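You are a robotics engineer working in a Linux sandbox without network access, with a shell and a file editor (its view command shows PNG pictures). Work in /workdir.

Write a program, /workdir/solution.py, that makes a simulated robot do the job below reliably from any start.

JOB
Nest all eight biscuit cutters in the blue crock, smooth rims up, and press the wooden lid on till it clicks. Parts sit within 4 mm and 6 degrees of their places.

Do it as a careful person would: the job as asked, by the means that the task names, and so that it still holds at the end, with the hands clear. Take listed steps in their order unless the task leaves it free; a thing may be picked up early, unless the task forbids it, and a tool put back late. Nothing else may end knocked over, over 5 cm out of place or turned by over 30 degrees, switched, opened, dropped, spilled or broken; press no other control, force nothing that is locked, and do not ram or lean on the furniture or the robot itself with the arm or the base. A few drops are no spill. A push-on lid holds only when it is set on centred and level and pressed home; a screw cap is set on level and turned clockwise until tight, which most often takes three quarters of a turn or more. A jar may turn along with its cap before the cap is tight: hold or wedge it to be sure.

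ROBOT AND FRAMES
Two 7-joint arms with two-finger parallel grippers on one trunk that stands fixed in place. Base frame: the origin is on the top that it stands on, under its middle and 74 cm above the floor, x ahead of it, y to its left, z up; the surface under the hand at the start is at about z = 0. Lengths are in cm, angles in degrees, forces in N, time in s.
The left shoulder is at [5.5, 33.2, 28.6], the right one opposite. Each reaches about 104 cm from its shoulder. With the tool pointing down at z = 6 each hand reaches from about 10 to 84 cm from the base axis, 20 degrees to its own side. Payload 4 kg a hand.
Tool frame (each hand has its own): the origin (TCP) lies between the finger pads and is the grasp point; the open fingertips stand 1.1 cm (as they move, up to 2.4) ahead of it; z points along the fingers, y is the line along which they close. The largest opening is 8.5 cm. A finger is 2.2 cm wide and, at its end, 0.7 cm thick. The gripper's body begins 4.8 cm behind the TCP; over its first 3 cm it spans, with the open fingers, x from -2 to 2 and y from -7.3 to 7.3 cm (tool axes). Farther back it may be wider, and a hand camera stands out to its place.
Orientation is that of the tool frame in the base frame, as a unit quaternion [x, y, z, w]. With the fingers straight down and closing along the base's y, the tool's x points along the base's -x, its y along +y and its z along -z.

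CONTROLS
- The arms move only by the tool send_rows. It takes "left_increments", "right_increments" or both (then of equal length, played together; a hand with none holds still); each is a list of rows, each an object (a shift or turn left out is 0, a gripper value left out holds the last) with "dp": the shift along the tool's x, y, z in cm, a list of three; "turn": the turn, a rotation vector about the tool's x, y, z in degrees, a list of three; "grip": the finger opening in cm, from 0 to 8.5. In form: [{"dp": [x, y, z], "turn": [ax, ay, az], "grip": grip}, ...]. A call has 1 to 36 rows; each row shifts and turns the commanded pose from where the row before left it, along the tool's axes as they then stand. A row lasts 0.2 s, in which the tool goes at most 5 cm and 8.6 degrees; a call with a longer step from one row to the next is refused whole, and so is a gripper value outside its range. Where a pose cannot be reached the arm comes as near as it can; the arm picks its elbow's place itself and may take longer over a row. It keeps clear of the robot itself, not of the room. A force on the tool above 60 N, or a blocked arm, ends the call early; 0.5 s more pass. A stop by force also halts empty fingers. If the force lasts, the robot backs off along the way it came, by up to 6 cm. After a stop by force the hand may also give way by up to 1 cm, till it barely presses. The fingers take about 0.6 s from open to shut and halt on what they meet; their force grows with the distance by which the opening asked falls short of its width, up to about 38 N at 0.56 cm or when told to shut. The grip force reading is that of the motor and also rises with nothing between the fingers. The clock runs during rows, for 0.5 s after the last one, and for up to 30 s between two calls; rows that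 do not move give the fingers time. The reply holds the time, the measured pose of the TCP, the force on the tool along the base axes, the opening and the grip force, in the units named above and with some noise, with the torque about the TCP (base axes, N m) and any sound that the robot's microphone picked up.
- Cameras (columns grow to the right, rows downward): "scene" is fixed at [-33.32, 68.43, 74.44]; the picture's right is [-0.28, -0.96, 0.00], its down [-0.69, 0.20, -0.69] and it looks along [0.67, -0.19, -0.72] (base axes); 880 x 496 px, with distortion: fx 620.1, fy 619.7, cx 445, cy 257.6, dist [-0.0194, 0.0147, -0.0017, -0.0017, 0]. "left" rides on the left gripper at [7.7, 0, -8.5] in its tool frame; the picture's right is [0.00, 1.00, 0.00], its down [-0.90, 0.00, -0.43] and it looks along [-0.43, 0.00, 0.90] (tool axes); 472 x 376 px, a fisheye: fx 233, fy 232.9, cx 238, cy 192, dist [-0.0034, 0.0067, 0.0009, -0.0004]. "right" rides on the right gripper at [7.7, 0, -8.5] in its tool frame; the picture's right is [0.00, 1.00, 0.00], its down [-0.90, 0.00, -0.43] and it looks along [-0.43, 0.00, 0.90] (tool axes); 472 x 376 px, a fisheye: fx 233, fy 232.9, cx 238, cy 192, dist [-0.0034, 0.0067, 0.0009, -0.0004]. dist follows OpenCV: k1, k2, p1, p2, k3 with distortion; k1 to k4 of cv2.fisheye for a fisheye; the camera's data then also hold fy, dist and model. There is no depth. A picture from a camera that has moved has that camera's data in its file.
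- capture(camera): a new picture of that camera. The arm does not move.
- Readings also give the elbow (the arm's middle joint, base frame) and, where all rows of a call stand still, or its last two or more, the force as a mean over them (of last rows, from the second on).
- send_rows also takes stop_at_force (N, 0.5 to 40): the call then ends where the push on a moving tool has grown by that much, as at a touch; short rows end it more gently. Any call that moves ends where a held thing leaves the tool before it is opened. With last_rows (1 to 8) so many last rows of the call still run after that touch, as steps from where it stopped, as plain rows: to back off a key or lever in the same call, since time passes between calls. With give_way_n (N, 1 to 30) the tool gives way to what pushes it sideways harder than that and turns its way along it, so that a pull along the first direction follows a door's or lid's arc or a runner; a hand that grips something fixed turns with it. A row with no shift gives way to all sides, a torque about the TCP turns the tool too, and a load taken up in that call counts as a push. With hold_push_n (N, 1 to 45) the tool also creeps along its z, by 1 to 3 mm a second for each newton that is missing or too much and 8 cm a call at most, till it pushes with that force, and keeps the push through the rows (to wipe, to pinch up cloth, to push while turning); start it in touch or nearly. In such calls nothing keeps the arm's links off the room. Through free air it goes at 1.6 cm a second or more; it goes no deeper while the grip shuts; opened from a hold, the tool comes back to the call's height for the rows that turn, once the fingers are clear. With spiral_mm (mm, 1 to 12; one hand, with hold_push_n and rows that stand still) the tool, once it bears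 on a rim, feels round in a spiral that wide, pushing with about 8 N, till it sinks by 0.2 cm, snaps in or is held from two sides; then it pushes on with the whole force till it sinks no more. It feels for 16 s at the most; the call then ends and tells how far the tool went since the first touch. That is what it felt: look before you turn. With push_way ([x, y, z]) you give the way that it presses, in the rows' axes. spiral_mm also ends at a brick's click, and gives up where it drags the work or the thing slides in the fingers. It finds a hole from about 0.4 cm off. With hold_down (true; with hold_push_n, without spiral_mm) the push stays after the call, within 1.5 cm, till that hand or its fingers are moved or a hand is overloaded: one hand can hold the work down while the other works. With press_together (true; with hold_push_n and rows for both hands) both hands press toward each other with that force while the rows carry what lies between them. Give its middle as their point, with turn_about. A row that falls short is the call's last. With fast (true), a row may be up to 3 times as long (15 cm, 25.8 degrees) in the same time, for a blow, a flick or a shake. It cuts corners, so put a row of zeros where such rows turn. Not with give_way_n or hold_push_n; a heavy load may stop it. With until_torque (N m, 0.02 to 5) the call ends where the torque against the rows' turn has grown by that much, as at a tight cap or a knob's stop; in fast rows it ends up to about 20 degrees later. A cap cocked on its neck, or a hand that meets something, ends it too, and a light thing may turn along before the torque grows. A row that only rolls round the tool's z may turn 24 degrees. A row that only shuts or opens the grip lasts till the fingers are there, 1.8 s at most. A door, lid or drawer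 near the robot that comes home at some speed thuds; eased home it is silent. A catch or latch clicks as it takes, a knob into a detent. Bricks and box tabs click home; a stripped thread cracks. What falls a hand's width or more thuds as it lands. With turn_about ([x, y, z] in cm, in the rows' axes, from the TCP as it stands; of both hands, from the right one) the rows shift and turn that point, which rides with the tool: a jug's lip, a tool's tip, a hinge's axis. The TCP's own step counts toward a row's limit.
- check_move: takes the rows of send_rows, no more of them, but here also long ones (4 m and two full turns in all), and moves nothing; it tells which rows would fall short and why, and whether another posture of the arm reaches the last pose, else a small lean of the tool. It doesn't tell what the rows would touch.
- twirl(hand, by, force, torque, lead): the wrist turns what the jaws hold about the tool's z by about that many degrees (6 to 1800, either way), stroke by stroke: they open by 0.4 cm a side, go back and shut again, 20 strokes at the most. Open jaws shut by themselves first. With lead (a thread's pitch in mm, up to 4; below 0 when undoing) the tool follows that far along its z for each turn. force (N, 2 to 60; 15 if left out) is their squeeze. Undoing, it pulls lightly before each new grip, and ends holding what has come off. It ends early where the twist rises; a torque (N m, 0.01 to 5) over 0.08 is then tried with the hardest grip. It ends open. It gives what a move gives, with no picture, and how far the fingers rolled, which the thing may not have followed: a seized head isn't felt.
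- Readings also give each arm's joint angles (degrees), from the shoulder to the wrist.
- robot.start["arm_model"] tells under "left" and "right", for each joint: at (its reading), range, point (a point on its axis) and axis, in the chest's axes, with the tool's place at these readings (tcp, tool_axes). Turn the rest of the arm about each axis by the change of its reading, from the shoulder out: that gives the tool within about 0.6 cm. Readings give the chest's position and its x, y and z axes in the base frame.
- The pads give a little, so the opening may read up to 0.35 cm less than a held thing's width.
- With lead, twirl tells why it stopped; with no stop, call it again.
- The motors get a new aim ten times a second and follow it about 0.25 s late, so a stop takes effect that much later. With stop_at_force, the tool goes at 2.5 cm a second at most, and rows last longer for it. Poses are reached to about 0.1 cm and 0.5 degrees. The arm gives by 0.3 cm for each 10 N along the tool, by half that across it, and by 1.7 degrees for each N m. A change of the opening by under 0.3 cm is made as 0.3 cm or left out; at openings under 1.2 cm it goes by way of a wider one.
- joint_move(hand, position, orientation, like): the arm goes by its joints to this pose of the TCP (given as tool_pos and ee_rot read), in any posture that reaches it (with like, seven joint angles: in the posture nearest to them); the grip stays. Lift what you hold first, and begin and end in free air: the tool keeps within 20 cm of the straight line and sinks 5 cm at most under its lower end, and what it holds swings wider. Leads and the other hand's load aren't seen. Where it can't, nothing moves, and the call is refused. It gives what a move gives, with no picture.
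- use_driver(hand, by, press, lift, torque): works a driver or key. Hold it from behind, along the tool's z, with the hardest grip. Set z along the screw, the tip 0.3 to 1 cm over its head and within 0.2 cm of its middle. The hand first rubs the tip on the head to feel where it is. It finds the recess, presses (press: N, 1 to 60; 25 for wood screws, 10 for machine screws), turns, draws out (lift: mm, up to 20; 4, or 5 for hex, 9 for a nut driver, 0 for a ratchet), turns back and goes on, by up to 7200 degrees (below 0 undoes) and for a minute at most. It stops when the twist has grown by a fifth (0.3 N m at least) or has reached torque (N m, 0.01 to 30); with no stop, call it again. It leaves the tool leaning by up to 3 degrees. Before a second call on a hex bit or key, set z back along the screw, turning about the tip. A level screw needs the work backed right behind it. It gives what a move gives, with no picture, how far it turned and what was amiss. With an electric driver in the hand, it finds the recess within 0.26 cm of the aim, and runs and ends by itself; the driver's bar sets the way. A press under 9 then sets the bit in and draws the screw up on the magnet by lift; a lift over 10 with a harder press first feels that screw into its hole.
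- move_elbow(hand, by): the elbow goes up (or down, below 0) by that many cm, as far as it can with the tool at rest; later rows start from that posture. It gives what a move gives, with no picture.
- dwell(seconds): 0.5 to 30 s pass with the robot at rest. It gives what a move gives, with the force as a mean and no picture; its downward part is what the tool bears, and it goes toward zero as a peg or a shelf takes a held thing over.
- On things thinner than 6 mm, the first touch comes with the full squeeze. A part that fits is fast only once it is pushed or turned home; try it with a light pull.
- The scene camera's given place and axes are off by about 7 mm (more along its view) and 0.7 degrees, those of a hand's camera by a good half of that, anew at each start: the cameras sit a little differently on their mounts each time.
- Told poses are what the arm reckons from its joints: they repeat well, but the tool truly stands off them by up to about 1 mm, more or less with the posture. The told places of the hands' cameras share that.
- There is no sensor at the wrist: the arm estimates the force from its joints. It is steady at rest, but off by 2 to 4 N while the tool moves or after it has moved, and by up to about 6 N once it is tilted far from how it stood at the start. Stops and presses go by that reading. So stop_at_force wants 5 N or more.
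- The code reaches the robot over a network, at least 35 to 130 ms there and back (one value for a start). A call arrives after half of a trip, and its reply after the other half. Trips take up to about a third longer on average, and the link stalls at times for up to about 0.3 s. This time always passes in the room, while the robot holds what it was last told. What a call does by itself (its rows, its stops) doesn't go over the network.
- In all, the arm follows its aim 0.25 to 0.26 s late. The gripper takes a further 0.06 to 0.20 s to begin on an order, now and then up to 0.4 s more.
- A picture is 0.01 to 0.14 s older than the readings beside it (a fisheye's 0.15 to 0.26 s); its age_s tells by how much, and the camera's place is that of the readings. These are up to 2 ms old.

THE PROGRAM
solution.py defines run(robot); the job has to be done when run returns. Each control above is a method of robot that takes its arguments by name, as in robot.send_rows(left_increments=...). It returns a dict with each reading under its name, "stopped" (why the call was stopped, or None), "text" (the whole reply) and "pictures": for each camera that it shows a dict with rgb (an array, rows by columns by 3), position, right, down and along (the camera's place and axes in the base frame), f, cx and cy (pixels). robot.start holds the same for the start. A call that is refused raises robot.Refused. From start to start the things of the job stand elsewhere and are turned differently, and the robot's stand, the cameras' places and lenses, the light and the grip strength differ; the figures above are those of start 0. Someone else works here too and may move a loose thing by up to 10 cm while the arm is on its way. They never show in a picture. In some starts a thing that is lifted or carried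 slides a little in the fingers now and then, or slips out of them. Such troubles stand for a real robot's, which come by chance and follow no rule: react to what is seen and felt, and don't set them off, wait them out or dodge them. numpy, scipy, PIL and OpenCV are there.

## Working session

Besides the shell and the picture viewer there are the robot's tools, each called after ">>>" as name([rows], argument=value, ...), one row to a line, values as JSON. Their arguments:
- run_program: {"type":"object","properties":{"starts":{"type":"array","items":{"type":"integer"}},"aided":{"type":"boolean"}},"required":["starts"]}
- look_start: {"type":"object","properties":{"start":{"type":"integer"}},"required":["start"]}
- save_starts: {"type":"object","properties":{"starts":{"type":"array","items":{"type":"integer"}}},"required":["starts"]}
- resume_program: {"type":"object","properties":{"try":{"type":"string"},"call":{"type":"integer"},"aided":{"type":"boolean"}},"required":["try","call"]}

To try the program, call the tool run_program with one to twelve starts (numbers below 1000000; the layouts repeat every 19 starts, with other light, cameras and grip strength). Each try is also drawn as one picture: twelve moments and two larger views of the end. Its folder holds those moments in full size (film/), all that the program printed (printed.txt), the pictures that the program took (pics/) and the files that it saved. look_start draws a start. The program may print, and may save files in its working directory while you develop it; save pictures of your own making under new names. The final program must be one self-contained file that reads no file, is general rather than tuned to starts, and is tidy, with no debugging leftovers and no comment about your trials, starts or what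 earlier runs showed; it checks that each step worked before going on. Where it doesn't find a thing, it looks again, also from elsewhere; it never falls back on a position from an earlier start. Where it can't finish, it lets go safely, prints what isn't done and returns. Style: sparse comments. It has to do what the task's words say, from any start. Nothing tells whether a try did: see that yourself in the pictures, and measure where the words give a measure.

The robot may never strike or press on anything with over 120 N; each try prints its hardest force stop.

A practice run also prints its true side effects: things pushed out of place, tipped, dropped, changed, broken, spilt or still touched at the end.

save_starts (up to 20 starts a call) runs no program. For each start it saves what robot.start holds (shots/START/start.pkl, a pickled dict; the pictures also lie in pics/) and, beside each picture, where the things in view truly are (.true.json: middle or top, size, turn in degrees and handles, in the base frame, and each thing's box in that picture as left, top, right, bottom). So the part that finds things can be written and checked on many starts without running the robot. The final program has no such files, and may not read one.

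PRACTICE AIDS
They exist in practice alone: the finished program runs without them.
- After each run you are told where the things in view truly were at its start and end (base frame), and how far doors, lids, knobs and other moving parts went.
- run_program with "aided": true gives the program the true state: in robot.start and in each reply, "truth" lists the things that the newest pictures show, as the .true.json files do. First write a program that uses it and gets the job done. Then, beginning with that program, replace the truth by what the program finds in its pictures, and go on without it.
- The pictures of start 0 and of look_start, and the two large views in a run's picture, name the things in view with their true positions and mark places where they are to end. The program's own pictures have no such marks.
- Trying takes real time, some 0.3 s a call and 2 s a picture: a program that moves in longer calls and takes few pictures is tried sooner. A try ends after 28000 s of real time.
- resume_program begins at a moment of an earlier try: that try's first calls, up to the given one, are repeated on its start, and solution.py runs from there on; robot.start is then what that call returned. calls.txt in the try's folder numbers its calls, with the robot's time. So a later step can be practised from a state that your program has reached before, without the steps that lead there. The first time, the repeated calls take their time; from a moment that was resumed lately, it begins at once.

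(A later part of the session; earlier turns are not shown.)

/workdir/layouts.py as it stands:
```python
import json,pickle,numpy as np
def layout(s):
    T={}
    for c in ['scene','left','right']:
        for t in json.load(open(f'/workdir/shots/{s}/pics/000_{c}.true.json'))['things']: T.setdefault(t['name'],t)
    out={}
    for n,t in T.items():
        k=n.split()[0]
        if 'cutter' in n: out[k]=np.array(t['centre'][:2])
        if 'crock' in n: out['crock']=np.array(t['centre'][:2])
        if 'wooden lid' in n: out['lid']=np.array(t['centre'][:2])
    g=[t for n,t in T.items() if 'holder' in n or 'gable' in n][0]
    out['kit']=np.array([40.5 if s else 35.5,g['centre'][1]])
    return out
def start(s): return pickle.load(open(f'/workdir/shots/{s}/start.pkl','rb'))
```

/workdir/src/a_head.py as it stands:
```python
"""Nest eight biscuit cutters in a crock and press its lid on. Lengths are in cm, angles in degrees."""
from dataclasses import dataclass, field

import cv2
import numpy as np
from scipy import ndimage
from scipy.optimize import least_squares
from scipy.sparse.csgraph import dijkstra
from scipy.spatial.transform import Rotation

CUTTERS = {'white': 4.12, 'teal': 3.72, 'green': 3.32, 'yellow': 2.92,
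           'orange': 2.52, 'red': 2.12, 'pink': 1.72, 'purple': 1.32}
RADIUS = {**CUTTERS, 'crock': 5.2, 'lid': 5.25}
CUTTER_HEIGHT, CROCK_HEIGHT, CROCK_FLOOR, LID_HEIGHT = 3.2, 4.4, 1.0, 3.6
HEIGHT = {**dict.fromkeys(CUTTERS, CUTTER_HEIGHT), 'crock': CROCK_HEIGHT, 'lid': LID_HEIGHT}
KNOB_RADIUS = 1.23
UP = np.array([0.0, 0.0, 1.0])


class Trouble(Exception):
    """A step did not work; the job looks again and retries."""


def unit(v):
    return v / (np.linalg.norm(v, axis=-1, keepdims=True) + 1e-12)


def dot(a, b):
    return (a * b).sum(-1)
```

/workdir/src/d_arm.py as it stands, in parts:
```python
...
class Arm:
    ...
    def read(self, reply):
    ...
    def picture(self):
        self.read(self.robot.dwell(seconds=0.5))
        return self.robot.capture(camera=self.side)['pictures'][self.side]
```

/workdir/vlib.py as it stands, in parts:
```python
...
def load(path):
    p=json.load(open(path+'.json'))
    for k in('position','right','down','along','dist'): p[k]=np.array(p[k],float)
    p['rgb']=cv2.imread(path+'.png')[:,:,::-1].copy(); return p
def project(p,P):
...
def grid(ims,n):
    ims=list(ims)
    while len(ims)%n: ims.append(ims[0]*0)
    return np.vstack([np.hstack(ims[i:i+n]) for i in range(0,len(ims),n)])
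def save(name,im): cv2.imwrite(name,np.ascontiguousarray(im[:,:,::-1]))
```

View /workdir/v/a.png

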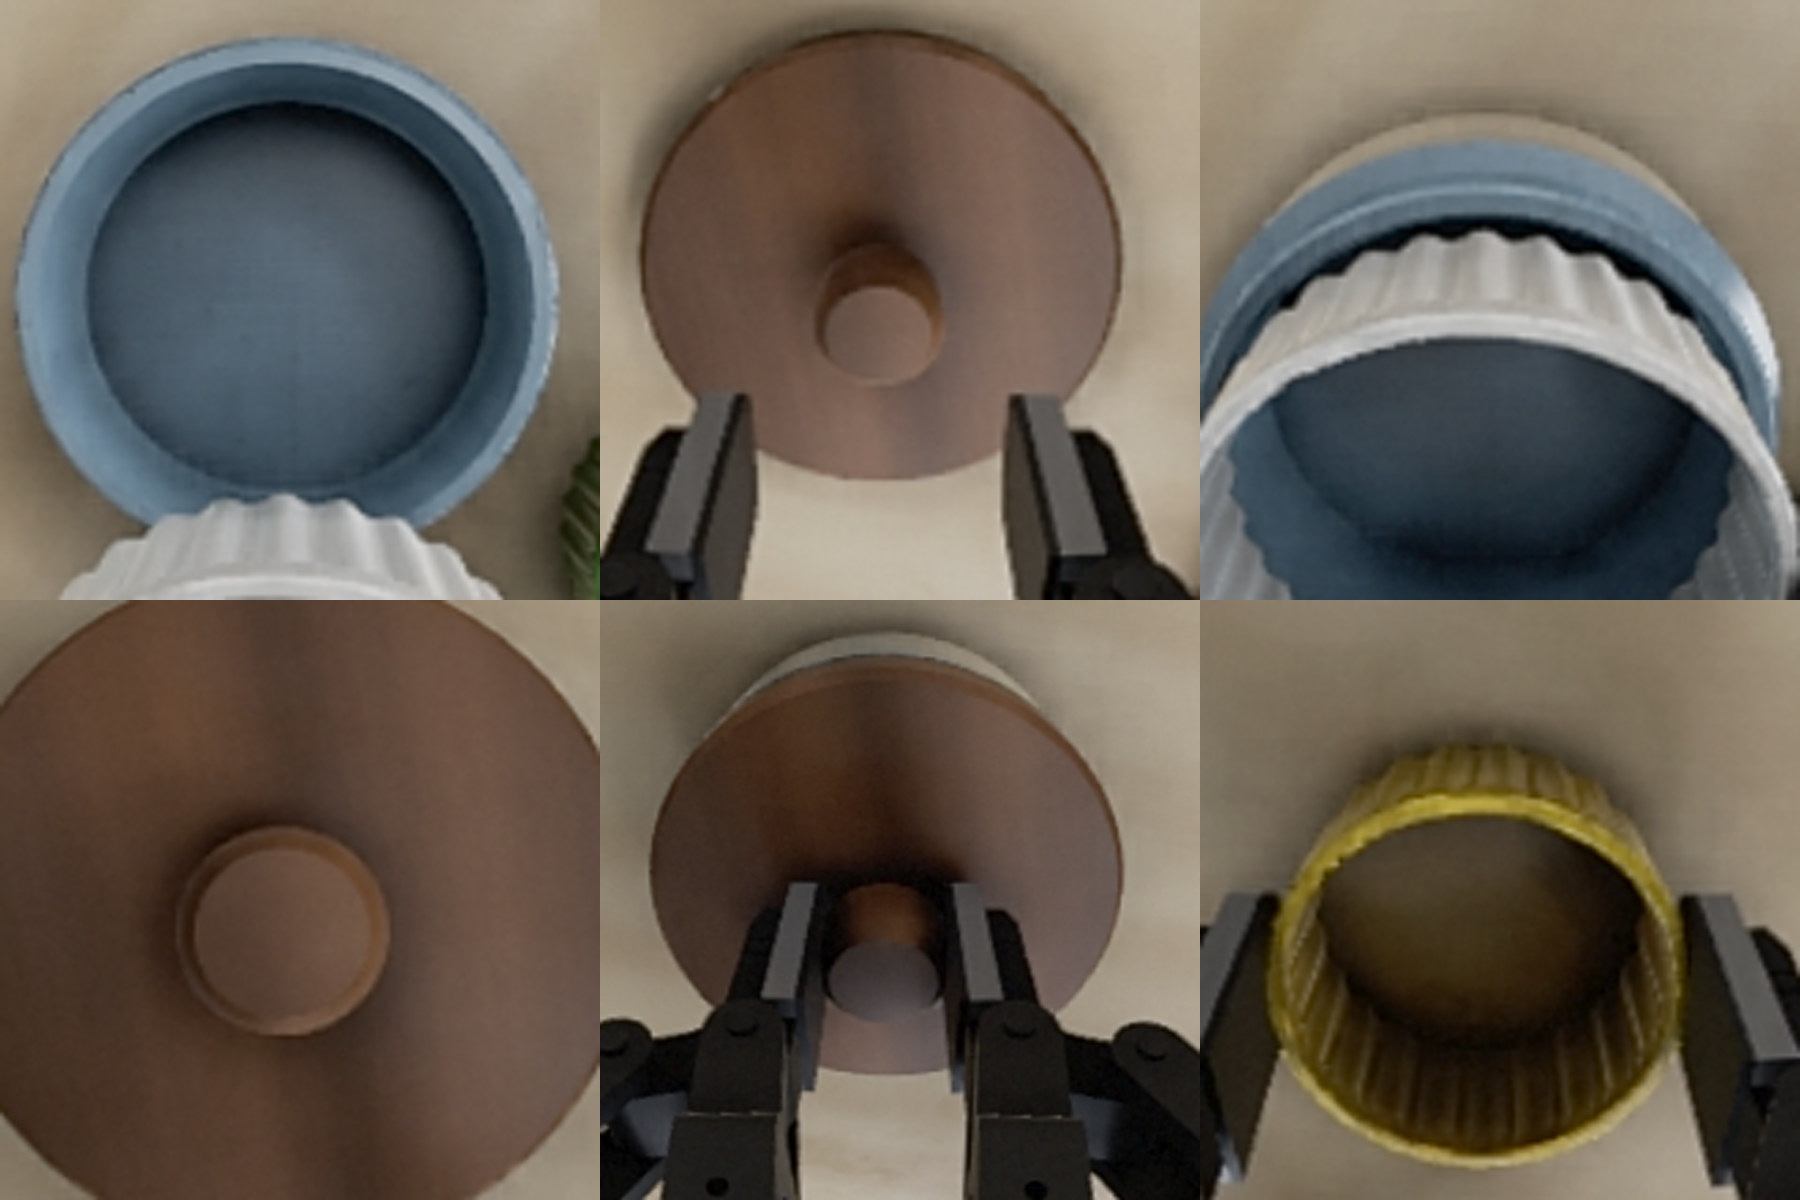

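```bash
cd /workdir && cat > t4.py <<'EOF'
import numpy as np,cv2,pickle
from layouts import *
from vlib import *
exec(open('src/a_head.py').read())
np.set_printoptions(precision=2,suppress=True,linewidth=200)
def samp(im,uv):
    sh=uv.shape[:-1]; uv=uv.reshape(-1,sh[-1],2).astype(np.float32)
    return cv2.remap(im,uv,None,cv2.INTER_LINEAR).reshape(*sh,-1)
def table(p):
    X,Y=np.meshgrid(np.arange(12,64,.5),np.arange(-5,44,.5)); c=samp(p['rgb'].astype(np.float32),project(p,np.stack([X,Y,0*X],-1))).reshape(-1,3)
    c=c[c.mean(1)>50]; l=np.log(c+1); return np.exp(np.median(l-l[:,1:2],0)+np.median(l[:,1]))
th=np.linspace(0,2*np.pi,64,endpoint=False); U=np.stack([np.cos(th),np.sin(th),0*th],-1)
out={n:[] for n in list(RADIUS)+['table','wall']}
for s in range(19):
    L=layout(s); st=start(s)
    for cam in ('left','right'):
        p=st['pictures'][cam]; t=table(p); im=(p['rgb']*(np.array([160,140,112])/t)).astype(np.float32)
        print(s,cam,t,t/t[1])
        for n in RADIUS:
            c=np.array([*L[n],{'crock':4.2,'lid':1.4}.get(n,3.08)]); r={'crock':4.75,'lid':4.0}.get(n,RADIUS[n]-.12)
            uv=project(p,c)
            if not(30<uv[0]<440 and 30<uv[1]<215): continue
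            if n in CUTTERS:
                g=np.arange(-1.5,1.5,.07); D=np.stack(np.meshgrid(g,g,[0]),-1).reshape(-1,1,3)
                a,b,d=[samp(im,project(p,c+D+U*(r+o))) for o in(-.3,0,.3)]
                sc=(np.sqrt(np.linalg.norm(a-b,axis=-1)*np.linalg.norm(d-b,axis=-1))).mean(1); col=b[sc.argmax()]
            else: col=samp(im,project(p,c+U*r)[None])[0]
            out[n].append(col)
        rng=np.random.default_rng(0); P=np.c_[rng.uniform(12,64,64),rng.uniform(-5,44,64),np.zeros(64)]
        out['table'].append(samp(im,project(p,P)[None])[0])
        if cam=='left':
            P=np.c_[rng.uniform(12,50,64),L['kit'][1]+65+np.zeros(64),rng.uniform(2,20,64)]
            out['wall'].append(samp(im,project(p,P)[None])[0])
pickle.dump(out,open('v/cols.pkl','wb'))
im=np.full((1000,1000,3),255,np.uint8)
for n,v in out.items():
    v=np.array(v); l=np.log(v+10); a=(l[...,0]-l[...,1])/2**.5; b=(l[...,0]+l[...,1]-2*l[...,2])/6**.5
    h=np.degrees(np.arctan2(b,a)); sat=np.hypot(a,b); h0=np.degrees(np.arctan2(np.median(b),np.median(a))); h=(h-h0+180)%360-180+h0
    print(n,len(v),'rgb',np.median(v.reshape(-1,3),0),'hue',np.percentile(np.median(h,1),[0,10,50,90,100]),np.percentile(h,[10,90]),'sat',np.percentile(np.median(sat,1),[0,10,50,90,100]),'val',np.percentile(np.median(v.max(-1),1),[0,50,100]))
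    for x,y,c in zip(a.ravel(),b.ravel(),v.reshape(-1,3)): cv2.circle(im,(int(450+x*380),int(650-y*380)),1,[int(min(255,q)) for q in c],-1)
save('v/a.png',im)
EOF
python3 t4.py
```

```text
0 left [153.83 122.99  92.27] [1.25 1.   0.75]
0 right [168.88 141.9  107.98] [1.19 1.   0.76]
1 left [166.43 145.87 112.14] [1.14 1.   0.77]
1 right [159.46 135.88  99.19] [1.17 1.   0.73]
2 left [147.4  135.   106.16] [1.09 1.   0.79]
2 right [147.6  124.48  91.2 ] [1.19 1.   0.73]
3 left [123.73 102.04  80.04] [1.21 1.   0.78]
3 right [141.26 116.34  90.64] [1.21 1.   0.78]
4 left [167.29 145.87 110.53] [1.15 1.   0.76]
4 right [166.54 136.72  99.78] [1.22 1.   0.73]
5 left [143.26 128.49 105.73] [1.11 1.   0.82]
5 right [129.59 114.23  90.65] [1.13 1.   0.79]
6 left [179.34 150.22 112.98] [1.19 1.   0.75]
6 right [210.24 180.25 136.13] [1.17 1.   0.76]
7 left [141.24 126.38 101.37] [1.12 1.   0.8 ]
7 right [122.61 106.73  84.17] [1.15 1.   0.79]
8 left [152.82 131.97 103.73] [1.16 1.   0.79]
8 right [146.89 123.28  94.74] [1.19 1.   0.77]
9 left [146.   117.16  83.56] [1.25 1.   0.71]
9 right [148.3  121.32  89.78] [1.22 1.   0.74]
10 left [182.97 153.   116.12] [1.2  1.   0.76]
10 right [190.51 156.45 115.97] [1.22 1.   0.74]
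11 left [169.6  138.18 104.53] [1.23 1.   0.76]
11 right [153.99 129.81  99.79] [1.19 1.   0.77]
12 left [157.67 130.91  99.75] [1.2  1.   0.76]
12 right [144.18 121.09  88.93] [1.19 1.   0.73]
13 left [179.5  144.77 103.84] [1.24 1.   0.72]
13 right [131.4  109.08  79.13] [1.2  1.   0.73]
14 left [158.87 138.79 114.31] [1.14 1.   0.82]
14 right [131.85 112.29  90.79] [1.17 1.   0.81]
15 left [181.71 140.22  98.48] [1.3 1.  0.7]
15 right [157.99 133.    97.21] [1.19 1.   0.73]
16 left [141.17 114.74  84.33] [1.23 1.   0.73]
16 right [142.9  121.57  90.3 ] [1.18 1.   0.74]
17 left [186.49 160.11 122.2 ] [1.16 1.   0.76]
17 right [139.31 120.86  92.97] [1.15 1.   0.77]
18 left [168.43 139.52 108.32] [1.21 1.   0.78]
18 right [147.34 131.75 100.62] [1.12 1.   0.76]
white 13 rgb [148.5  140.1  132.53] hue [53.12 55.91 60.63 62.49 64.56] [48.6  65.68] sat [0.04 0.04 0.07 0.11 0.13] val [119.47 144.07 190.87]
teal 30 rgb [58.94 89.19 81.77] hue [-185.01 -177.27 -161.61 -157.08 -154.65] [-191.87 -153.02] sat [0.14 0.18 0.26 0.35 0.38] val [ 68.52  87.68 110.56]
green 30 rgb [79.12 99.39 57.31] hue [102.59 108.31 112.74 122.16 126.86] [102.43 127.19] sat [0.26 0.28 0.35 0.38 0.42] val [ 82.35  98.34 123.89]
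yellow 27 rgb [150.91 127.62  62.01] hue [77.93 78.74 79.48 80.82 82.2 ] [77.19 81.83] sat [0.49 0.54 0.61 0.7  0.73] val [ 92.13 152.85 181.62]
orange 32 rgb [142.05  90.53  56.31] hue [57.39 58.53 59.87 62.08 62.31] [57.26 62.9 ] sat [0.45 0.48 0.58 0.71 0.78] val [117.78 139.53 168.06]
red 29 rgb [115.76  53.41  43.46] hue [38.21 38.89 41.94 44.34 44.92] [34.91 46.62] sat [0.44 0.49 0.62 0.77 0.79] val [101.97 116.25 143.01]
pink 25 rgb [144.87  93.78 103.06] hue [11.35 14.49 19.87 21.43 23.22] [ 9.45 29.97] sat [0.21 0.24 0.3  0.34 0.36] val [ 90.98 142.14 167.38]
purple 32 rgb [91.4  70.62 93.93] hue [-54.65 -47.83 -33.24  -9.82   2.59] [-54.82   4.73] sat [0.11 0.13 0.19 0.25 0.26] val [ 80.11  98.6  122.21]
crock 31 rgb [ 97.22 106.9  108.48] hue [-273.96 -138.33 -127.15 -124.91 -123.85] [-293.71 -121.64] sat [0.1  0.14 0.18 0.22 0.23] val [ 80.59 117.09 146.87]
lid 14 rgb [79.46 50.55 34.51] hue [54.34 55.13 56.12 57.68 60.13] [53.8  59.67] sat [0.44 0.46 0.51 0.56 0.58] val [69.71 78.5  92.84]
table 38 rgb [152.18 130.57 103.  ] hue [66.45 67.3  67.98 68.36 68.74] [56.3  73.29] sat [0.22 0.24 0.25 0.25 0.26] val [ 90.95 152.33 159.53]
wall 19 rgb [166.56 161.06 158.29] hue [18.43 31.04 47.33 56.86 79.  ] [ 0.   64.99] sat [0.01 0.02 0.03 0.04 0.05] val [160.06 166.95 185.43]
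```

View /workdir/v/a.png

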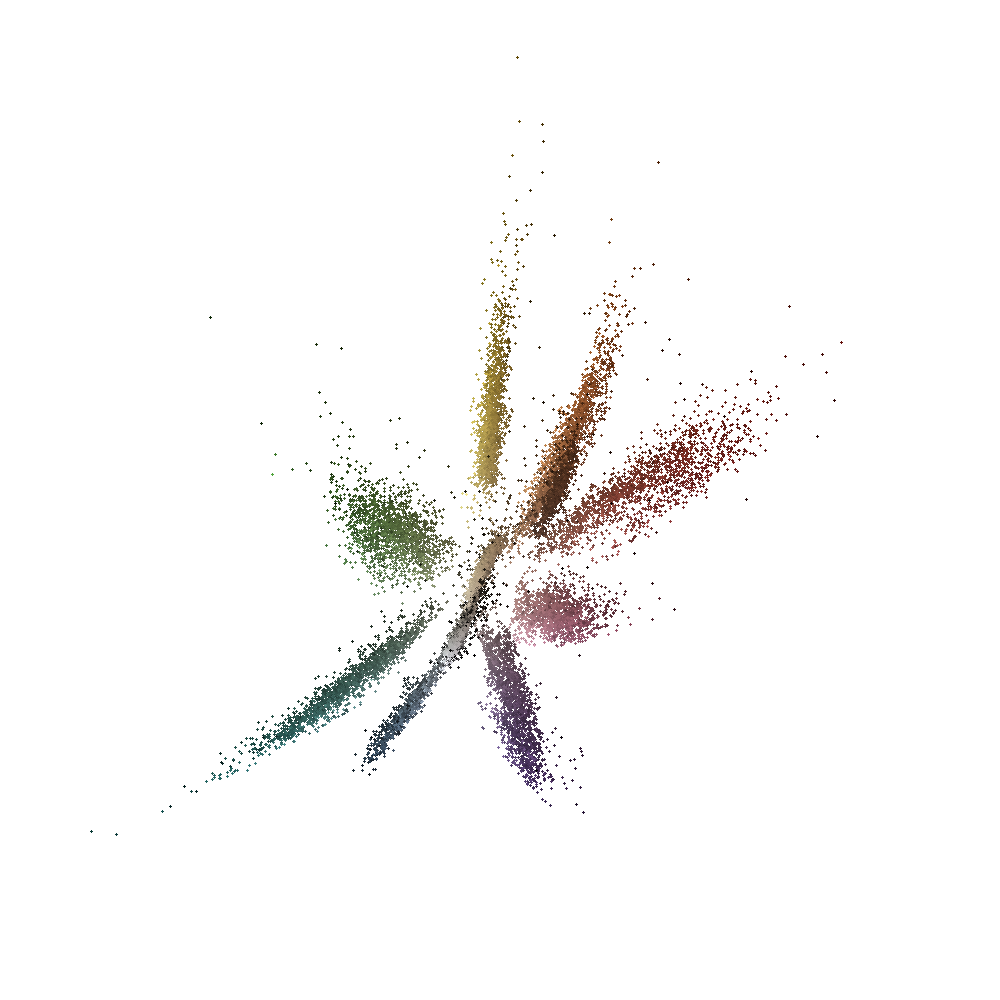

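```bash
cd /workdir && cat > src/c_see.py <<'EOF'

# ---------------------------------------------------------------- seeing
# A thing's anchor is the centre of its plainest circle; its edges are measured from there.

TABLE_RGB = np.array([160.0, 140.0, 112.0], np.float32)
# hue, hue tolerance and least saturation, in a picture balanced on the table's colour
COLOURS = {'teal': (-152, 17, 0.20), 'green': (127, 24, 0.17), 'yellow': (82, 9, 0.33), 'orange': (58, 8, 0.33),
           'red': (35, 12, 0.30), 'pink': (0, 22, 0.15), 'purple': (-58, 28, 0.14), 'crock': (-120, 15, 0.17),
           'lid': (50, 14, 0.22)}
BEAD = 0.12
ANCHOR_HEIGHT = {**dict.fromkeys(CUTTERS, CUTTER_HEIGHT - BEAD), 'crock': 3.6, 'lid': 1.2}
# radius, height on the camera's side, height on the far side, roundness, outward or inward
EDGES = {name: [(r - BEAD, 0, 0, BEAD, 1), (r - BEAD, 0, 0, BEAD, -1)] for name, r in CUTTERS.items()}
EDGES['crock'] = [(5.2, -2.2, 0, 0, 1)]
EDGES['lid'] = [(5.25, -1.2, 0, 0, 1)]


def ramp(x, low, high):
    return np.clip((x - low) / (high - low), 0, 1)


def lattice(*axes):
    return np.stack(np.meshgrid(*axes, indexing='ij'), -1)


def ring(axis, count):
    """Unit vectors all round each axis."""
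    first = unit(np.cross(axis, [0.6, 0.7, 0.39]))[..., None, :]
    angles = np.linspace(0, 2 * np.pi, count, endpoint=False)[:, None]
    return np.cos(angles) * first + np.sin(angles) * np.cross(axis[..., None, :], first)


class View:
    """A picture of a hand's fisheye camera. The mount corrects the camera's told place and axes."""

    def __init__(self, picture, mount):
        self.lens = picture
        self.told = np.array(picture['position']), np.array([picture[k] for k in ('right', 'down', 'along')]).T
        self.remount(mount)
        raw = picture['rgb'].astype(np.float32)
        top = self.sample(raw, lattice(np.arange(8, 66.0), np.arange(-8, 70.0), [0.0])).reshape(-1, 3) + 1
        top = np.log(top[(top.mean(1) > 50) & (top[:, 0] > 1.3 * top[:, 2])])
        table = np.exp(np.median(top - top[:, 1:2], 0) + np.median(top[:, 1])) if len(top) > 20 else TABLE_RGB
        self.rgb = raw * (TABLE_RGB / table)
        smooth = cv2.GaussianBlur(self.rgb, (0, 0), 0.7)
        red, green, blue = np.log(smooth + 10).transpose(2, 0, 1)
        a, b = (red - green) / 2 ** 0.5, (red + green - 2 * blue) / 6 ** 0.5
        hue, saturation, value = np.degrees(np.arctan2(b - 0.1, a - 0.04)), np.hypot(a - 0.04, b - 0.1), smooth.max(2)
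        self.like = {name: ramp(abs((hue - h + 180) % 360 - 180), 1.4 * dh, 0.7 * dh) * ramp(saturation, 0.75 * s, 1.2 * s)
                     for name, (h, dh, s) in COLOURS.items()}
        self.like['white'] = ramp(np.hypot(a - 0.01, b - 0.02), 0.17, 0.1) * ramp(value, 60, 100)
        self.like['table'] = ramp(np.hypot((a - 0.1) * 2, b - 0.26), 0.17, 0.11) * ramp(value, 35, 50)

    def remount(self, mount):
        position, axes = self.told
        self.position = position + axes @ mount[:3]
        self.axes = axes @ Rotation.from_rotvec(mount[3:], degrees=True).as_matrix()

    def project(self, points):
        seen = ((points - self.position) @ self.axes).astype(np.float32)
        across = np.hypot(seen[..., 0], seen[..., 1]) + 1e-6
        angle = np.arctan2(across, seen[..., 2])
        scale = angle * np.polyval(np.float32([*self.lens['dist'][::-1], 1]), angle ** 2) / across
        focal, centre = np.float32([[self.lens['f'], self.lens['fy']], [self.lens['cx'], self.lens['cy']]])
        return seen[..., :2] * scale[..., None] * focal + centre

    @staticmethod
    def read(image, pixels):
        rows = pixels.reshape(len(pixels), -1, 2)
        return cv2.remap(image, rows, None, cv2.INTER_LINEAR).reshape(pixels.shape[:-1] + image.shape[2:])

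    def sample(self, image, points):
        return self.read(image, self.project(points))

    def support(self, name, anchors, axes, reach=1.0, count=64):
        """How plainly each edge of the thing shows, all round, for each anchor and axis."""
        outward = ring(axes, count)
        anchors, axes, found = anchors[:, None], axes[..., None, :], []
        for radius, near, far, roundness, sense in EDGES[name]:
            points = anchors + radius * outward
            points = points + np.where(dot(outward, self.position - points) > 0, near, far)[..., None] * axes
            rays = points - self.position
            across = sense * unit(np.cross(rays, np.cross(axes, outward)))
            edge = self.project(points + roundness * across)
            step = unit(self.project(points + (roundness + 0.1) * across) - edge) * np.float32(reach)
            contrast = np.linalg.norm(self.read(self.rgb, edge - step) - self.read(self.rgb, edge + step), axis=-1)
            if roundness:
                colour = self.sample(self.like[name], points)
            else:
                colour = self.read(self.like[name], edge - 3 * step) * (1 - self.read(self.like[name], edge + 3 * step))
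            found.append(colour * contrast / (contrast + 40))
        return np.stack(found, -1)

    def fit(self, name, anchor, axis=UP, spread=1.0, hinge=None):
        """Fits the thing's edges near the anchor; with a hinge it may also be tilted about that line."""
        ray = unit(anchor - self.position)
        pixel = np.linalg.norm(anchor - self.position) / self.lens['f']
        size = RADIUS[name] / pixel
        moves = np.vstack([ring(ray, 4)[:2], ray * self.lens['f'] / size]) * pixel
        wide = np.linspace(-1, 1, 15)
        step = max(spread / pixel / 7, 1.0)
        steps = lattice(7 * wide, 7 * wide, [0], [0]).reshape(-1, 4)
        near = lattice(*[[0, -1, 1]] * 3, [0] if hinge is None else [0, -1, 1]).reshape(-1, 4)
        for _ in range(60):
            anchors = anchor + step * steps[:, :3] @ moves
            axes = axis if hinge is None else unit(axis + np.outer(step * steps[:, 3] / size, np.cross(hinge, axis)))
            best = self.support(name, anchors, axes, max(0.8 * step, 1.0)).mean((1, 2)).argmax()
            anchor, axis = anchors[best], axis if hinge is None else axes[best]
            if best == 0 or steps is not near:
                step *= 0.5
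            steps = near
            if step < 0.06:
                break
        return anchor, axis, self.support(name, anchor[None], axis, 1.2)[0]
EOF
cat > t5.py <<'EOF'
import pickle,sys,time
exec(open('src/a_head.py').read()+open('src/c_see.py').read())
np.set_printoptions(precision=2,suppress=True,linewidth=200)
def key(n): return 'crock' if 'crock' in n else 'lid' if 'wooden lid' in n else n.split()[0] if 'cutter' in n else None
log=pickle.load(open('runs/005_start5/log.pkl','rb'))
last=None
for i,(n,k,r) in enumerate(log):
    if 'right_tool_pos' in r: last=r
    if not n.startswith('capture'): continue
    t0=time.time(); v=View(r['pictures']['right'],np.zeros(6)); t1=time.time()
    print(i,n,'%.2f'%(t1-t0))
    for t in r['truth']:
        m=key(t['name'])
        if m is None: continue
        a=np.array(t['centre'])+[0,0,ANCHOR_HEIGHT[m]-HEIGHT[m]/2]
        uv=v.project(a)
        if not(20<uv[0]<450 and 20<uv[1]<300): continue
        if i>30 and m not in n and m!='crock': continue
        t0=time.time(); b,ax,s=v.fit(m,a)
        print('    ',m,(b-a)@v.axes,'d %.1f'%np.linalg.norm(a-v.position),uv.round(),s.mean(0),(s.max(1)>0.2).mean(),'%.3f'%(time.time()-t0))
EOF
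python3 t5.py
```

```text
4 capture:survey 0.07
     crock [-0.27 -0.49  0.21] d 26.0 [291. 130.] [0.58] 1.0 0.012
     white [-0.28 -0.2   0.5 ] d 32.1 [261. 239.] [0.71 0.78] 1.0 0.022
     green [-0.34 -0.32 -0.31] d 26.4 [262.  33.] [0.52 0.62] 1.0 0.022
     yellow [ 0.73 -0.17  1.81] d 33.1 [356. 203.] [0.74 0.72] 1.0 0.024
     orange [-0.58 -0.55  0.48] d 27.6 [152. 126.] [0.64 0.76] 1.0 0.020
     red [-0.85 -0.65  0.32] d 33.0 [ 74. 110.] [0.66 0.74] 1.0 0.022
     pink [ 0.48 -0.69  0.77] d 30.5 [378.  84.] [0.65 0.78] 1.0 0.020
     lid [-0.43 -0.48 -0.07] d 36.6 [155. 237.] [0.56] 0.765625 0.010
7 capture:survey 0.06
     crock [-0.29 -0.49  0.16] d 25.7 [192. 122.] [0.52] 1.0 0.011
     white [-0.15 -0.17 -0.22] d 27.3 [326. 101.] [0.77 0.82] 1.0 0.022
     teal [-0.84 -0.73  0.21] d 39.5 [27. 91.] [0.65 0.67] 1.0 0.022
     green [-0.46 -0.31  0.3 ] d 30.7 [129. 179.] [0.64 0.65] 1.0 0.021
     orange [-0.35  0.22  2.44] d 31.3 [237. 234.] [0.68 0.67] 0.984375 0.023
     red [-0.39  0.55  2.1 ] d 39.2 [242. 291.] [0.65 0.62] 1.0 0.023
     pink [-0.91 -1.21  0.91] d 29.8 [110.  62.] [0.67 0.77] 1.0 0.022
     purple [-4.57 -1.6   3.85] d 36.3 [ 52. 137.] [0.74 0.69] 1.0 0.022
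     lid [-0.2  -0.29  0.05] d 35.4 [352. 206.] [0.62] 0.84375 0.010
10 capture:survey 0.04
     crock [-0.41  0.04  1.35] d 28.6 [219. 207.] [0.59] 0.984375 0.013
     white [-0.13 -0.42 -0.38] d 27.3 [150. 101.] [0.76 0.81] 1.0 0.021
     green [-0.15 -0.32  0.29] d 33.0 [288. 243.] [0.61 0.66] 1.0 0.021
     yellow [-0.86 -0.54  0.69] d 33.0 [118. 200.] [0.64 0.76] 1.0 0.022
     orange [-0.  -0.5  0.3] d 27.7 [326. 131.] [0.65 0.78] 1.0 0.017
     red [ 0.28 -0.52  0.28] d 32.7 [402. 103.] [0.71 0.74] 1.0 0.020
     pink [-1.43  1.43  5.14] d 36.8 [196. 272.] [0.78 0.76] 1.0 0.023
13 capture:hover white 0.04
     white [-0.2  -0.34 -0.24] d 15.9 [238. 206.] [0.77 0.8 ] 1.0 0.026
     orange [-0.09 -0.28 -0.15] d 26.1 [444. 215.] [0.37 0.45] 0.625 0.024
     lid [-0.12 -0.18 -0.27] d 19.3 [377.  40.] [0.2] 0.359375 0.012
18 capture:grasp white 0.04
     white [-0.25 -0.29 -0.18] d 11.4 [239. 260.] [0.61 0.64] 0.96875 0.025
     lid [ 0.11 -0.53  0.26] d 15.1 [428.  29.] [0.14] 0.265625 0.016
22 capture:look white 0.04
     crock [-0.18 -0.5   0.25] d 16.3 [238. 105.] [0.51] 0.84375 0.013
     white [-0.21 -0.19 -0.19] d 11.3 [238. 258.] [0.58 0.53] 0.921875 0.025
     green [-0.15 -0.31 -0.26] d 20.4 [356. 173.] [0.49 0.6 ] 1.0 0.023
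     yellow [-0.2  -0.35 -0.29] d 21.9 [ 75. 128.] [0.67 0.81] 1.0 0.020
     pink [-0.24 -0.35 -0.3 ] d 21.7 [206. 245.] [0.59 0.8 ] 1.0 0.022
     purple [ 4.37  6.04 13.73] d 27.5 [319. 287.] [0.38 0.38] 0.640625 0.036
25 capture:entry white 0.04
     crock [-0.32 -0.28  0.61] d 14.7 [238. 216.] [0.33] 0.703125 0.014
     white [-0.21 -0.31 -0.16] d 11.3 [238. 261.] [0.54 0.6 ] 0.921875 0.026
     green [ 0.42 -0.18  0.56] d 20.7 [356. 262.] [0.3  0.31] 0.515625 0.031
     yellow [-0.31 -0.37 -0.14] d 20.9 [ 68. 216.] [0.58 0.8 ] 1.0 0.020
     orange [ 0.06 -0.37 -0.05] d 17.5 [412.  61.] [0.62 0.74] 1.0 0.022
31 capture:check white 0.05
     crock [-0.18 -0.5   0.5 ] d 16.3 [238. 105.] [0.63] 1.0 0.015
     white [-0.21 -0.32 -0.22] d 15.8 [239. 105.] [0.85 0.8 ] 1.0 0.026
34 capture:hover teal 0.04
     teal [-0.22 -0.23 -0.18] d 14.7 [237. 169.] [0.63 0.66] 1.0 0.024
39 capture:grasp teal 0.04
     teal [-0.28 -0.16 -0.09] d 11.8 [239. 252.] [0.53 0.55] 1.0 0.026
43 capture:look teal 0.04
     crock [-0.16 -0.41  0.41] d 16.1 [238. 100.] [0.53] 0.96875 0.015
     teal [-0.22 -0.16 -0.02] d 11.8 [238. 252.] [0.52 0.49] 1.0 0.025
46 capture:entry teal 0.04
     crock [-0.23 -0.24  0.24] d 13.9 [238. 185.] [0.18] 0.375 0.014
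     teal [-0.24 -0.11 -0.04] d 11.7 [238. 251.] [0.49 0.52] 1.0 0.028
52 capture:check teal 0.04
     crock [-0.21 -0.35  0.29] d 16.2 [238. 100.] [0.55] 0.984375 0.014
     teal [-0.16 -0.21 -0.21] d 15.8 [237. 103.] [0.72 0.7 ] 1.0 0.027
55 capture:hover green 0.04
     crock [-0.19 -0.31 -0.2 ] d 14.8 [164.  51.] [0.41] 0.734375 0.012
     green [-0.13 -0.27 -0.39] d 16.4 [237. 202.] [0.49 0.6 ] 1.0 0.030
60 capture:grasp green 0.04
     crock [-0.14 -0.24 -0.42] d 9.8 [122.  33.] [0.24] 0.46875 0.014
     green [-0.24 -0.22 -0.2 ] d 11.8 [238. 254.] [0.41 0.41] 0.796875 0.025
64 capture:look green 0.04
     crock [-0.19 -0.54  0.58] d 16.3 [237. 105.] [0.59] 0.96875 0.015
     green [-0.23 -0.2  -0.09] d 11.8 [237. 254.] [0.41 0.34] 0.828125 0.028
67 capture:entry green 0.04
     crock [-0.2  -0.17  0.24] d 15.2 [238. 212.] [0.25] 0.546875 0.015
     green [-0.22 -0.22 -0.27] d 11.8 [238. 254.] [0.36 0.41] 0.796875 0.026
73 capture:check green 0.04
     crock [-0.2  -0.48  0.54] d 16.2 [238. 105.] [0.61] 1.0 0.015
     green [-0.11 -0.29 -0.27] d 15.8 [236. 107.] [0.11 0.1 ] 0.046875 0.027
76 capture:hover yellow 0.04
     yellow [-0.18 -0.21 -0.19] d 17.1 [238. 212.] [0.68 0.81] 1.0 0.028
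81 capture:grasp yellow 0.04
     yellow [-0.13 -0.21 -0.14] d 12.2 [236. 250.] [0.57 0.65] 1.0 0.026
85 capture:look yellow 0.05
     crock [-0.16 -0.46  0.27] d 16.3 [237. 108.] [0.55] 1.0 0.013
     yellow [-0.18 -0.29 -0.29] d 12.2 [237. 251.] [0.46 0.6 ] 1.0 0.026
88 capture:entry yellow 0.04
     crock [-0.25 -0.39  0.32] d 15.9 [237. 220.] [0.27] 0.53125 0.015
     yellow [-0.21 -0.18 -0.17] d 12.2 [237. 249.] [0.49 0.68] 1.0 0.029
94 capture:check yellow 0.04
     crock [-0.18 -0.41  0.28] d 16.3 [237. 106.] [0.56] 1.0 0.014
     yellow [-0.17 -0.19 -0.2 ] d 15.8 [237. 106.] [0.81 0.76] 1.0 0.025
97 capture:hover orange 0.04
     crock [-1.03 -0.97  0.4 ] d 17.6 [103.  24.] [0.3] 0.609375 0.016
     orange [-0.19 -0.16 -0.08] d 16.7 [237. 200.] [0.54 0.77] 1.0 0.024
102 capture:grasp orange 0.04
     orange [-0.12 -0.11  0.05] d 12.0 [236. 249.] [0.5 0.6] 1.0 0.022
106 capture:look orange 0.04
     crock [-0.25 -0.5   0.52] d 16.3 [237. 105.] [0.55] 1.0 0.014
     orange [-0.15 -0.09 -0.07] d 12.1 [237. 248.] [0.45 0.47] 1.0 0.023
109 capture:entry orange 0.04
     crock [-0.28 -0.21  0.28] d 15.5 [237. 208.] [0.26] 0.609375 0.014
     orange [-0.19 -0.12  0.07] d 12.0 [237. 250.] [0.44 0.57] 0.890625 0.025
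115 capture:check orange 0.04
     crock [-0.23 -0.55  0.57] d 16.3 [238. 105.] [0.53] 1.0 0.013
     orange [-0.1  -0.27 -0.07] d 15.8 [237. 107.] [0.71 0.71] 1.0 0.024
118 capture:hover red 0.04
     red [-0.18 -0.17 -0.1 ] d 16.8 [236. 200.] [0.64 0.71] 1.0 0.025
123 capture:grasp red 0.04
     red [-0.22 -0.11  0.61] d 12.2 [238. 249.] [0.5  0.34] 0.96875 0.028
127 capture:look red 0.04
     crock [-0.22 -0.55  0.58] d 16.3 [237. 105.] [0.56] 1.0 0.014
     red [-0.21 -0.18 -0.14] d 12.2 [238. 249.] [0.43 0.52] 0.9375 0.027
130 capture:entry red 0.05
     crock [-0.26 -0.21  0.25] d 15.6 [237. 208.] [0.27] 0.625 0.013
     red [-0.17 -0.2  -0.16] d 12.2 [237. 249.] [0.4  0.47] 0.84375 0.025
136 capture:check red 0.04
     crock [-0.25 -0.47  0.5 ] d 16.2 [237. 105.] [0.54] 1.0 0.013
     red [-0.16 -0.25 -0.2 ] d 15.7 [237. 108.] [0.6  0.61] 1.0 0.025
139 capture:hover pink 0.04
     pink [-0.15 -0.2   0.01] d 17.4 [238. 208.] [0.6 0.8] 1.0 0.023
144 capture:grasp pink 0.04
     pink [-0.12 -0.18 -0.29] d 12.3 [237. 243.] [0.35 0.59] 1.0 0.026
148 capture:look pink 0.04
     crock [-0.22 -0.38  0.26] d 16.2 [237. 106.] [0.53] 1.0 0.015
     pink [-0.19 -0.06  0.04] d 12.3 [237. 242.] [0.52 0.53] 1.0 0.024
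151 capture:entry pink 0.04
     crock [-0.26 -0.32  0.15] d 16.2 [238. 216.] [0.36] 0.765625 0.013
     pink [-0.19 -0.21 -0.15] d 12.3 [237. 244.] [0.45 0.57] 1.0 0.027
157 capture:check pink 0.04
     crock [-0.24 -0.4   0.25] d 16.3 [238. 106.] [0.52] 1.0 0.014
     pink [-0.18 -0.22 -0.13] d 15.8 [237. 104.] [0.74 0.75] 1.0 0.025
160 capture:hover purple 0.04
     purple [-0.19 -0.21 -0.01] d 16.7 [237. 185.] [0.68 0.74] 1.0 0.025
165 capture:grasp purple 0.04
     purple [-0.29 -0.    0.82] d 12.4 [238. 243.] [0.5  0.38] 0.921875 0.027
169 capture:look purple 0.05
     crock [-0.21 -0.38  0.12] d 16.3 [237. 105.] [0.47] 1.0 0.012
     purple [-0.25 -0.12  0.24] d 12.4 [238. 244.] [0.42 0.37] 0.953125 0.026
172 capture:entry purple 0.05
     crock [-0.2   0.06  0.39] d 15.6 [236. 196.] [0.31] 0.65625 0.013
     purple [-0.24 -0.06  0.1 ] d 12.4 [238. 242.] [0.42 0.41] 0.9375 0.027
178 capture:check purple 0.04
     crock [-0.21 -0.36  0.11] d 16.3 [236. 105.] [0.48] 1.0 0.012
     purple [-0.15 -0.06 -0.48] d 15.8 [238. 105.] [0.69 0.69] 1.0 0.025
181 capture:hover lid 0.05
     crock [-3.29  1.    1.59] d 31.5 [ 38. 255.] [0.32] 0.65625 0.015
     lid [-0.14 -0.24 -0.19] d 18.6 [236. 188.] [0.37] 0.65625 0.012
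186 capture:grasp lid 0.04
     lid [-0.12 -0.19 -0.17] d 13.8 [237. 227.] [0.3] 0.546875 0.014
190 capture:look lid 0.04
     crock [-0.25 -0.58  0.6 ] d 16.3 [235. 106.] [0.42] 0.71875 0.015
     lid [-0.16 -0.18 -0.16] d 13.8 [238. 227.] [0.35] 0.5625 0.012
193 capture:entry lid 0.04
     crock [-0.37 -0.09  0.19] d 15.9 [236. 207.] [0.04] 0.109375 0.015
     lid [-0.13 -0.2  -0.16] d 13.8 [237. 227.] [0.34] 0.5625 0.012
196 capture:touch 0.05
     crock [ 0.18 -0.09  0.15] d 14.9 [236. 216.] [0.01] 0.015625 0.013
205 capture:check lid 0.04
     crock [-1.41 -0.1  -0.04] d 13.8 [238. 108.] [0.] 0.0 0.010
     lid [-0.11 -0.27 -0.13] d 12.6 [238. 110.] [0.7] 1.0 0.011
```

```bash
cd /workdir && cat > tl.py <<'EOF'
import pickle,sys,time
exec(open('src/a_head.py').read()+open('src/c_see.py').read())
from vlib import grid,save
np.set_printoptions(precision=2,suppress=True,linewidth=200)
def key(n): return 'crock' if 'crock' in n else 'lid' if 'wooden lid' in n else n.split()[0] if 'cutter' in n else None
def caps(run):
    log=pickle.load(open(f'runs/{run}/log.pkl','rb')); out=[]; last=log[0][2]
    for i,(n,k,r) in enumerate(log):
        if 'right_tool_pos' in r: last=r
        if n.startswith('capture'):
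            side=list(r['pictures'])[0]
            T={key(t['name']):np.array(t['centre'])+[0,0,ANCHOR_HEIGHT[key(t['name'])]-HEIGHT[key(t['name'])]/2] for t in r.get('truth',[]) if key(t['name'])}
            out.append(dict(i=i,tag=n[8:],side=side,pic=r['pictures'][side],T=T,last=last,truth=r.get('truth')))
    return out
def overlay(v,name,a,ax=UP,size=480,gamma=0.7,like=False):
    c=v.project(a); half=int((RADIUS[name]+1.5)*233/np.linalg.norm(a-v.position)*1.25); k=size/2/half
    M=np.float32([[k,0,size/2-k*c[0]],[0,k,size/2-k*c[1]]])
    src=v.rgb if not like else np.dstack([v.like[name]*255]*3)
    im=cv2.warpAffine((255*np.clip(src/255,0,1)**gamma).astype(np.uint8),M,(size,size),flags=cv2.INTER_CUBIC)
    o=ring(ax,48)
    for radius,near,far,roundness,sense in [e[:5] for e in EDGES[name]]:
        p=a+radius*o; p=p+np.where(dot(o,v.position-p)>0,near,far)[:,None]*ax
        e=v.project(p+roundness*sense*unit(np.cross(p-v.position,np.cross(ax,o))))
        for q in e@M[:,:2].T+M[:,2]: cv2.circle(im,(int(q[0]),int(q[1])),1,(255,255,255) if name!='white' and not like else (255,0,0),-1)
    return im
EOF
cat > t6.py <<'EOF'
from tl import *
C={c['tag']:c for c in caps('005_start5')}
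ims=[]
for tag in ['grasp red','look red','grasp purple','look purple','grasp green','grasp pink','hover purple','check green','check purple','hover green','grasp teal','look white']:
    c=C[tag]; v=View(c['pic'],np.array([.19,.22,.18,0,0,0])); n=tag.split()[1]
    a,ax,s=v.fit(n,c['T'][n]); ims.append(overlay(v,n,a))
    col=v.sample(v.rgb,(a+ring(UP,64)*(RADIUS[n]-.12))[None])[0]; l=np.log(col+10); A=(l[:,0]-l[:,1])/2**.5-.04; B=(l[:,0]+l[:,1]-2*l[:,2])/6**.5-.1
    print(tag,(a-c['T'][n])@v.axes,np.median(col,0),np.percentile(np.degrees(np.arctan2(B,A)),[10,50,90]),np.percentile(np.hypot(A,B),[10,50,90]))
save('v/a.png',grid(ims,4))
EOF
python3 t6.py
```

```text
grasp red [0.1  0.08 0.29] [78.84 26.47 19.54] [23.12 26.42 35.92] [0.47 0.71 1.04]
look red [-0.06  0.07  0.16] [95.65 35.72 32.42] [23.53 27.49 29.79] [0.49 0.68 1.05]
grasp purple [-0.1   0.22  0.97] [41.57 32.43 59.67] [-82.32 -76.03 -69.43] [0.35 0.44 0.62]
look purple [-0.06  0.09  0.4 ] [42.27 36.43 54.11] [-87.02 -78.79 -69.67] [0.3  0.39 0.48]
grasp green [-0.04 -0.   -0.03] [49.43 89.11 38.09] [137.25 146.72 157.12] [0.35 0.47 0.68]
grasp pink [ 0.07  0.03 -0.1 ] [83.89 46.11 59.74] [-15.49  -8.25  -4.72] [0.23 0.36 0.45]
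hover purple [0.   0.01 0.17] [ 81.05  58.04 107.57] [-71.65 -69.57 -67.85] [0.41 0.48 0.51]
check green [ 0.08 -0.07 -0.09] [ 73.46 135.31  67.6 ] [154.43 156.79 158.39] [0.41 0.46 0.5 ]
check purple [ 0.04  0.14 -0.29] [ 77.38  51.34 105.54] [-69.81 -68.21 -59.17] [0.49 0.51 0.55]
hover green [ 0.06 -0.05 -0.22] [ 66.93 113.36  52.93] [141.21 144.47 147.93] [0.38 0.44 0.51]
grasp teal [-0.09  0.07  0.1 ] [32.53 80.36 81.18] [-145.68 -144.04 -141.6 ] [0.52 0.66 1.07]
look white [-0.01  0.03 -0.02] [151.62 151.1  151.5 ] [-115.73 -110.78 -108.73] [0.09 0.1  0.11]
```

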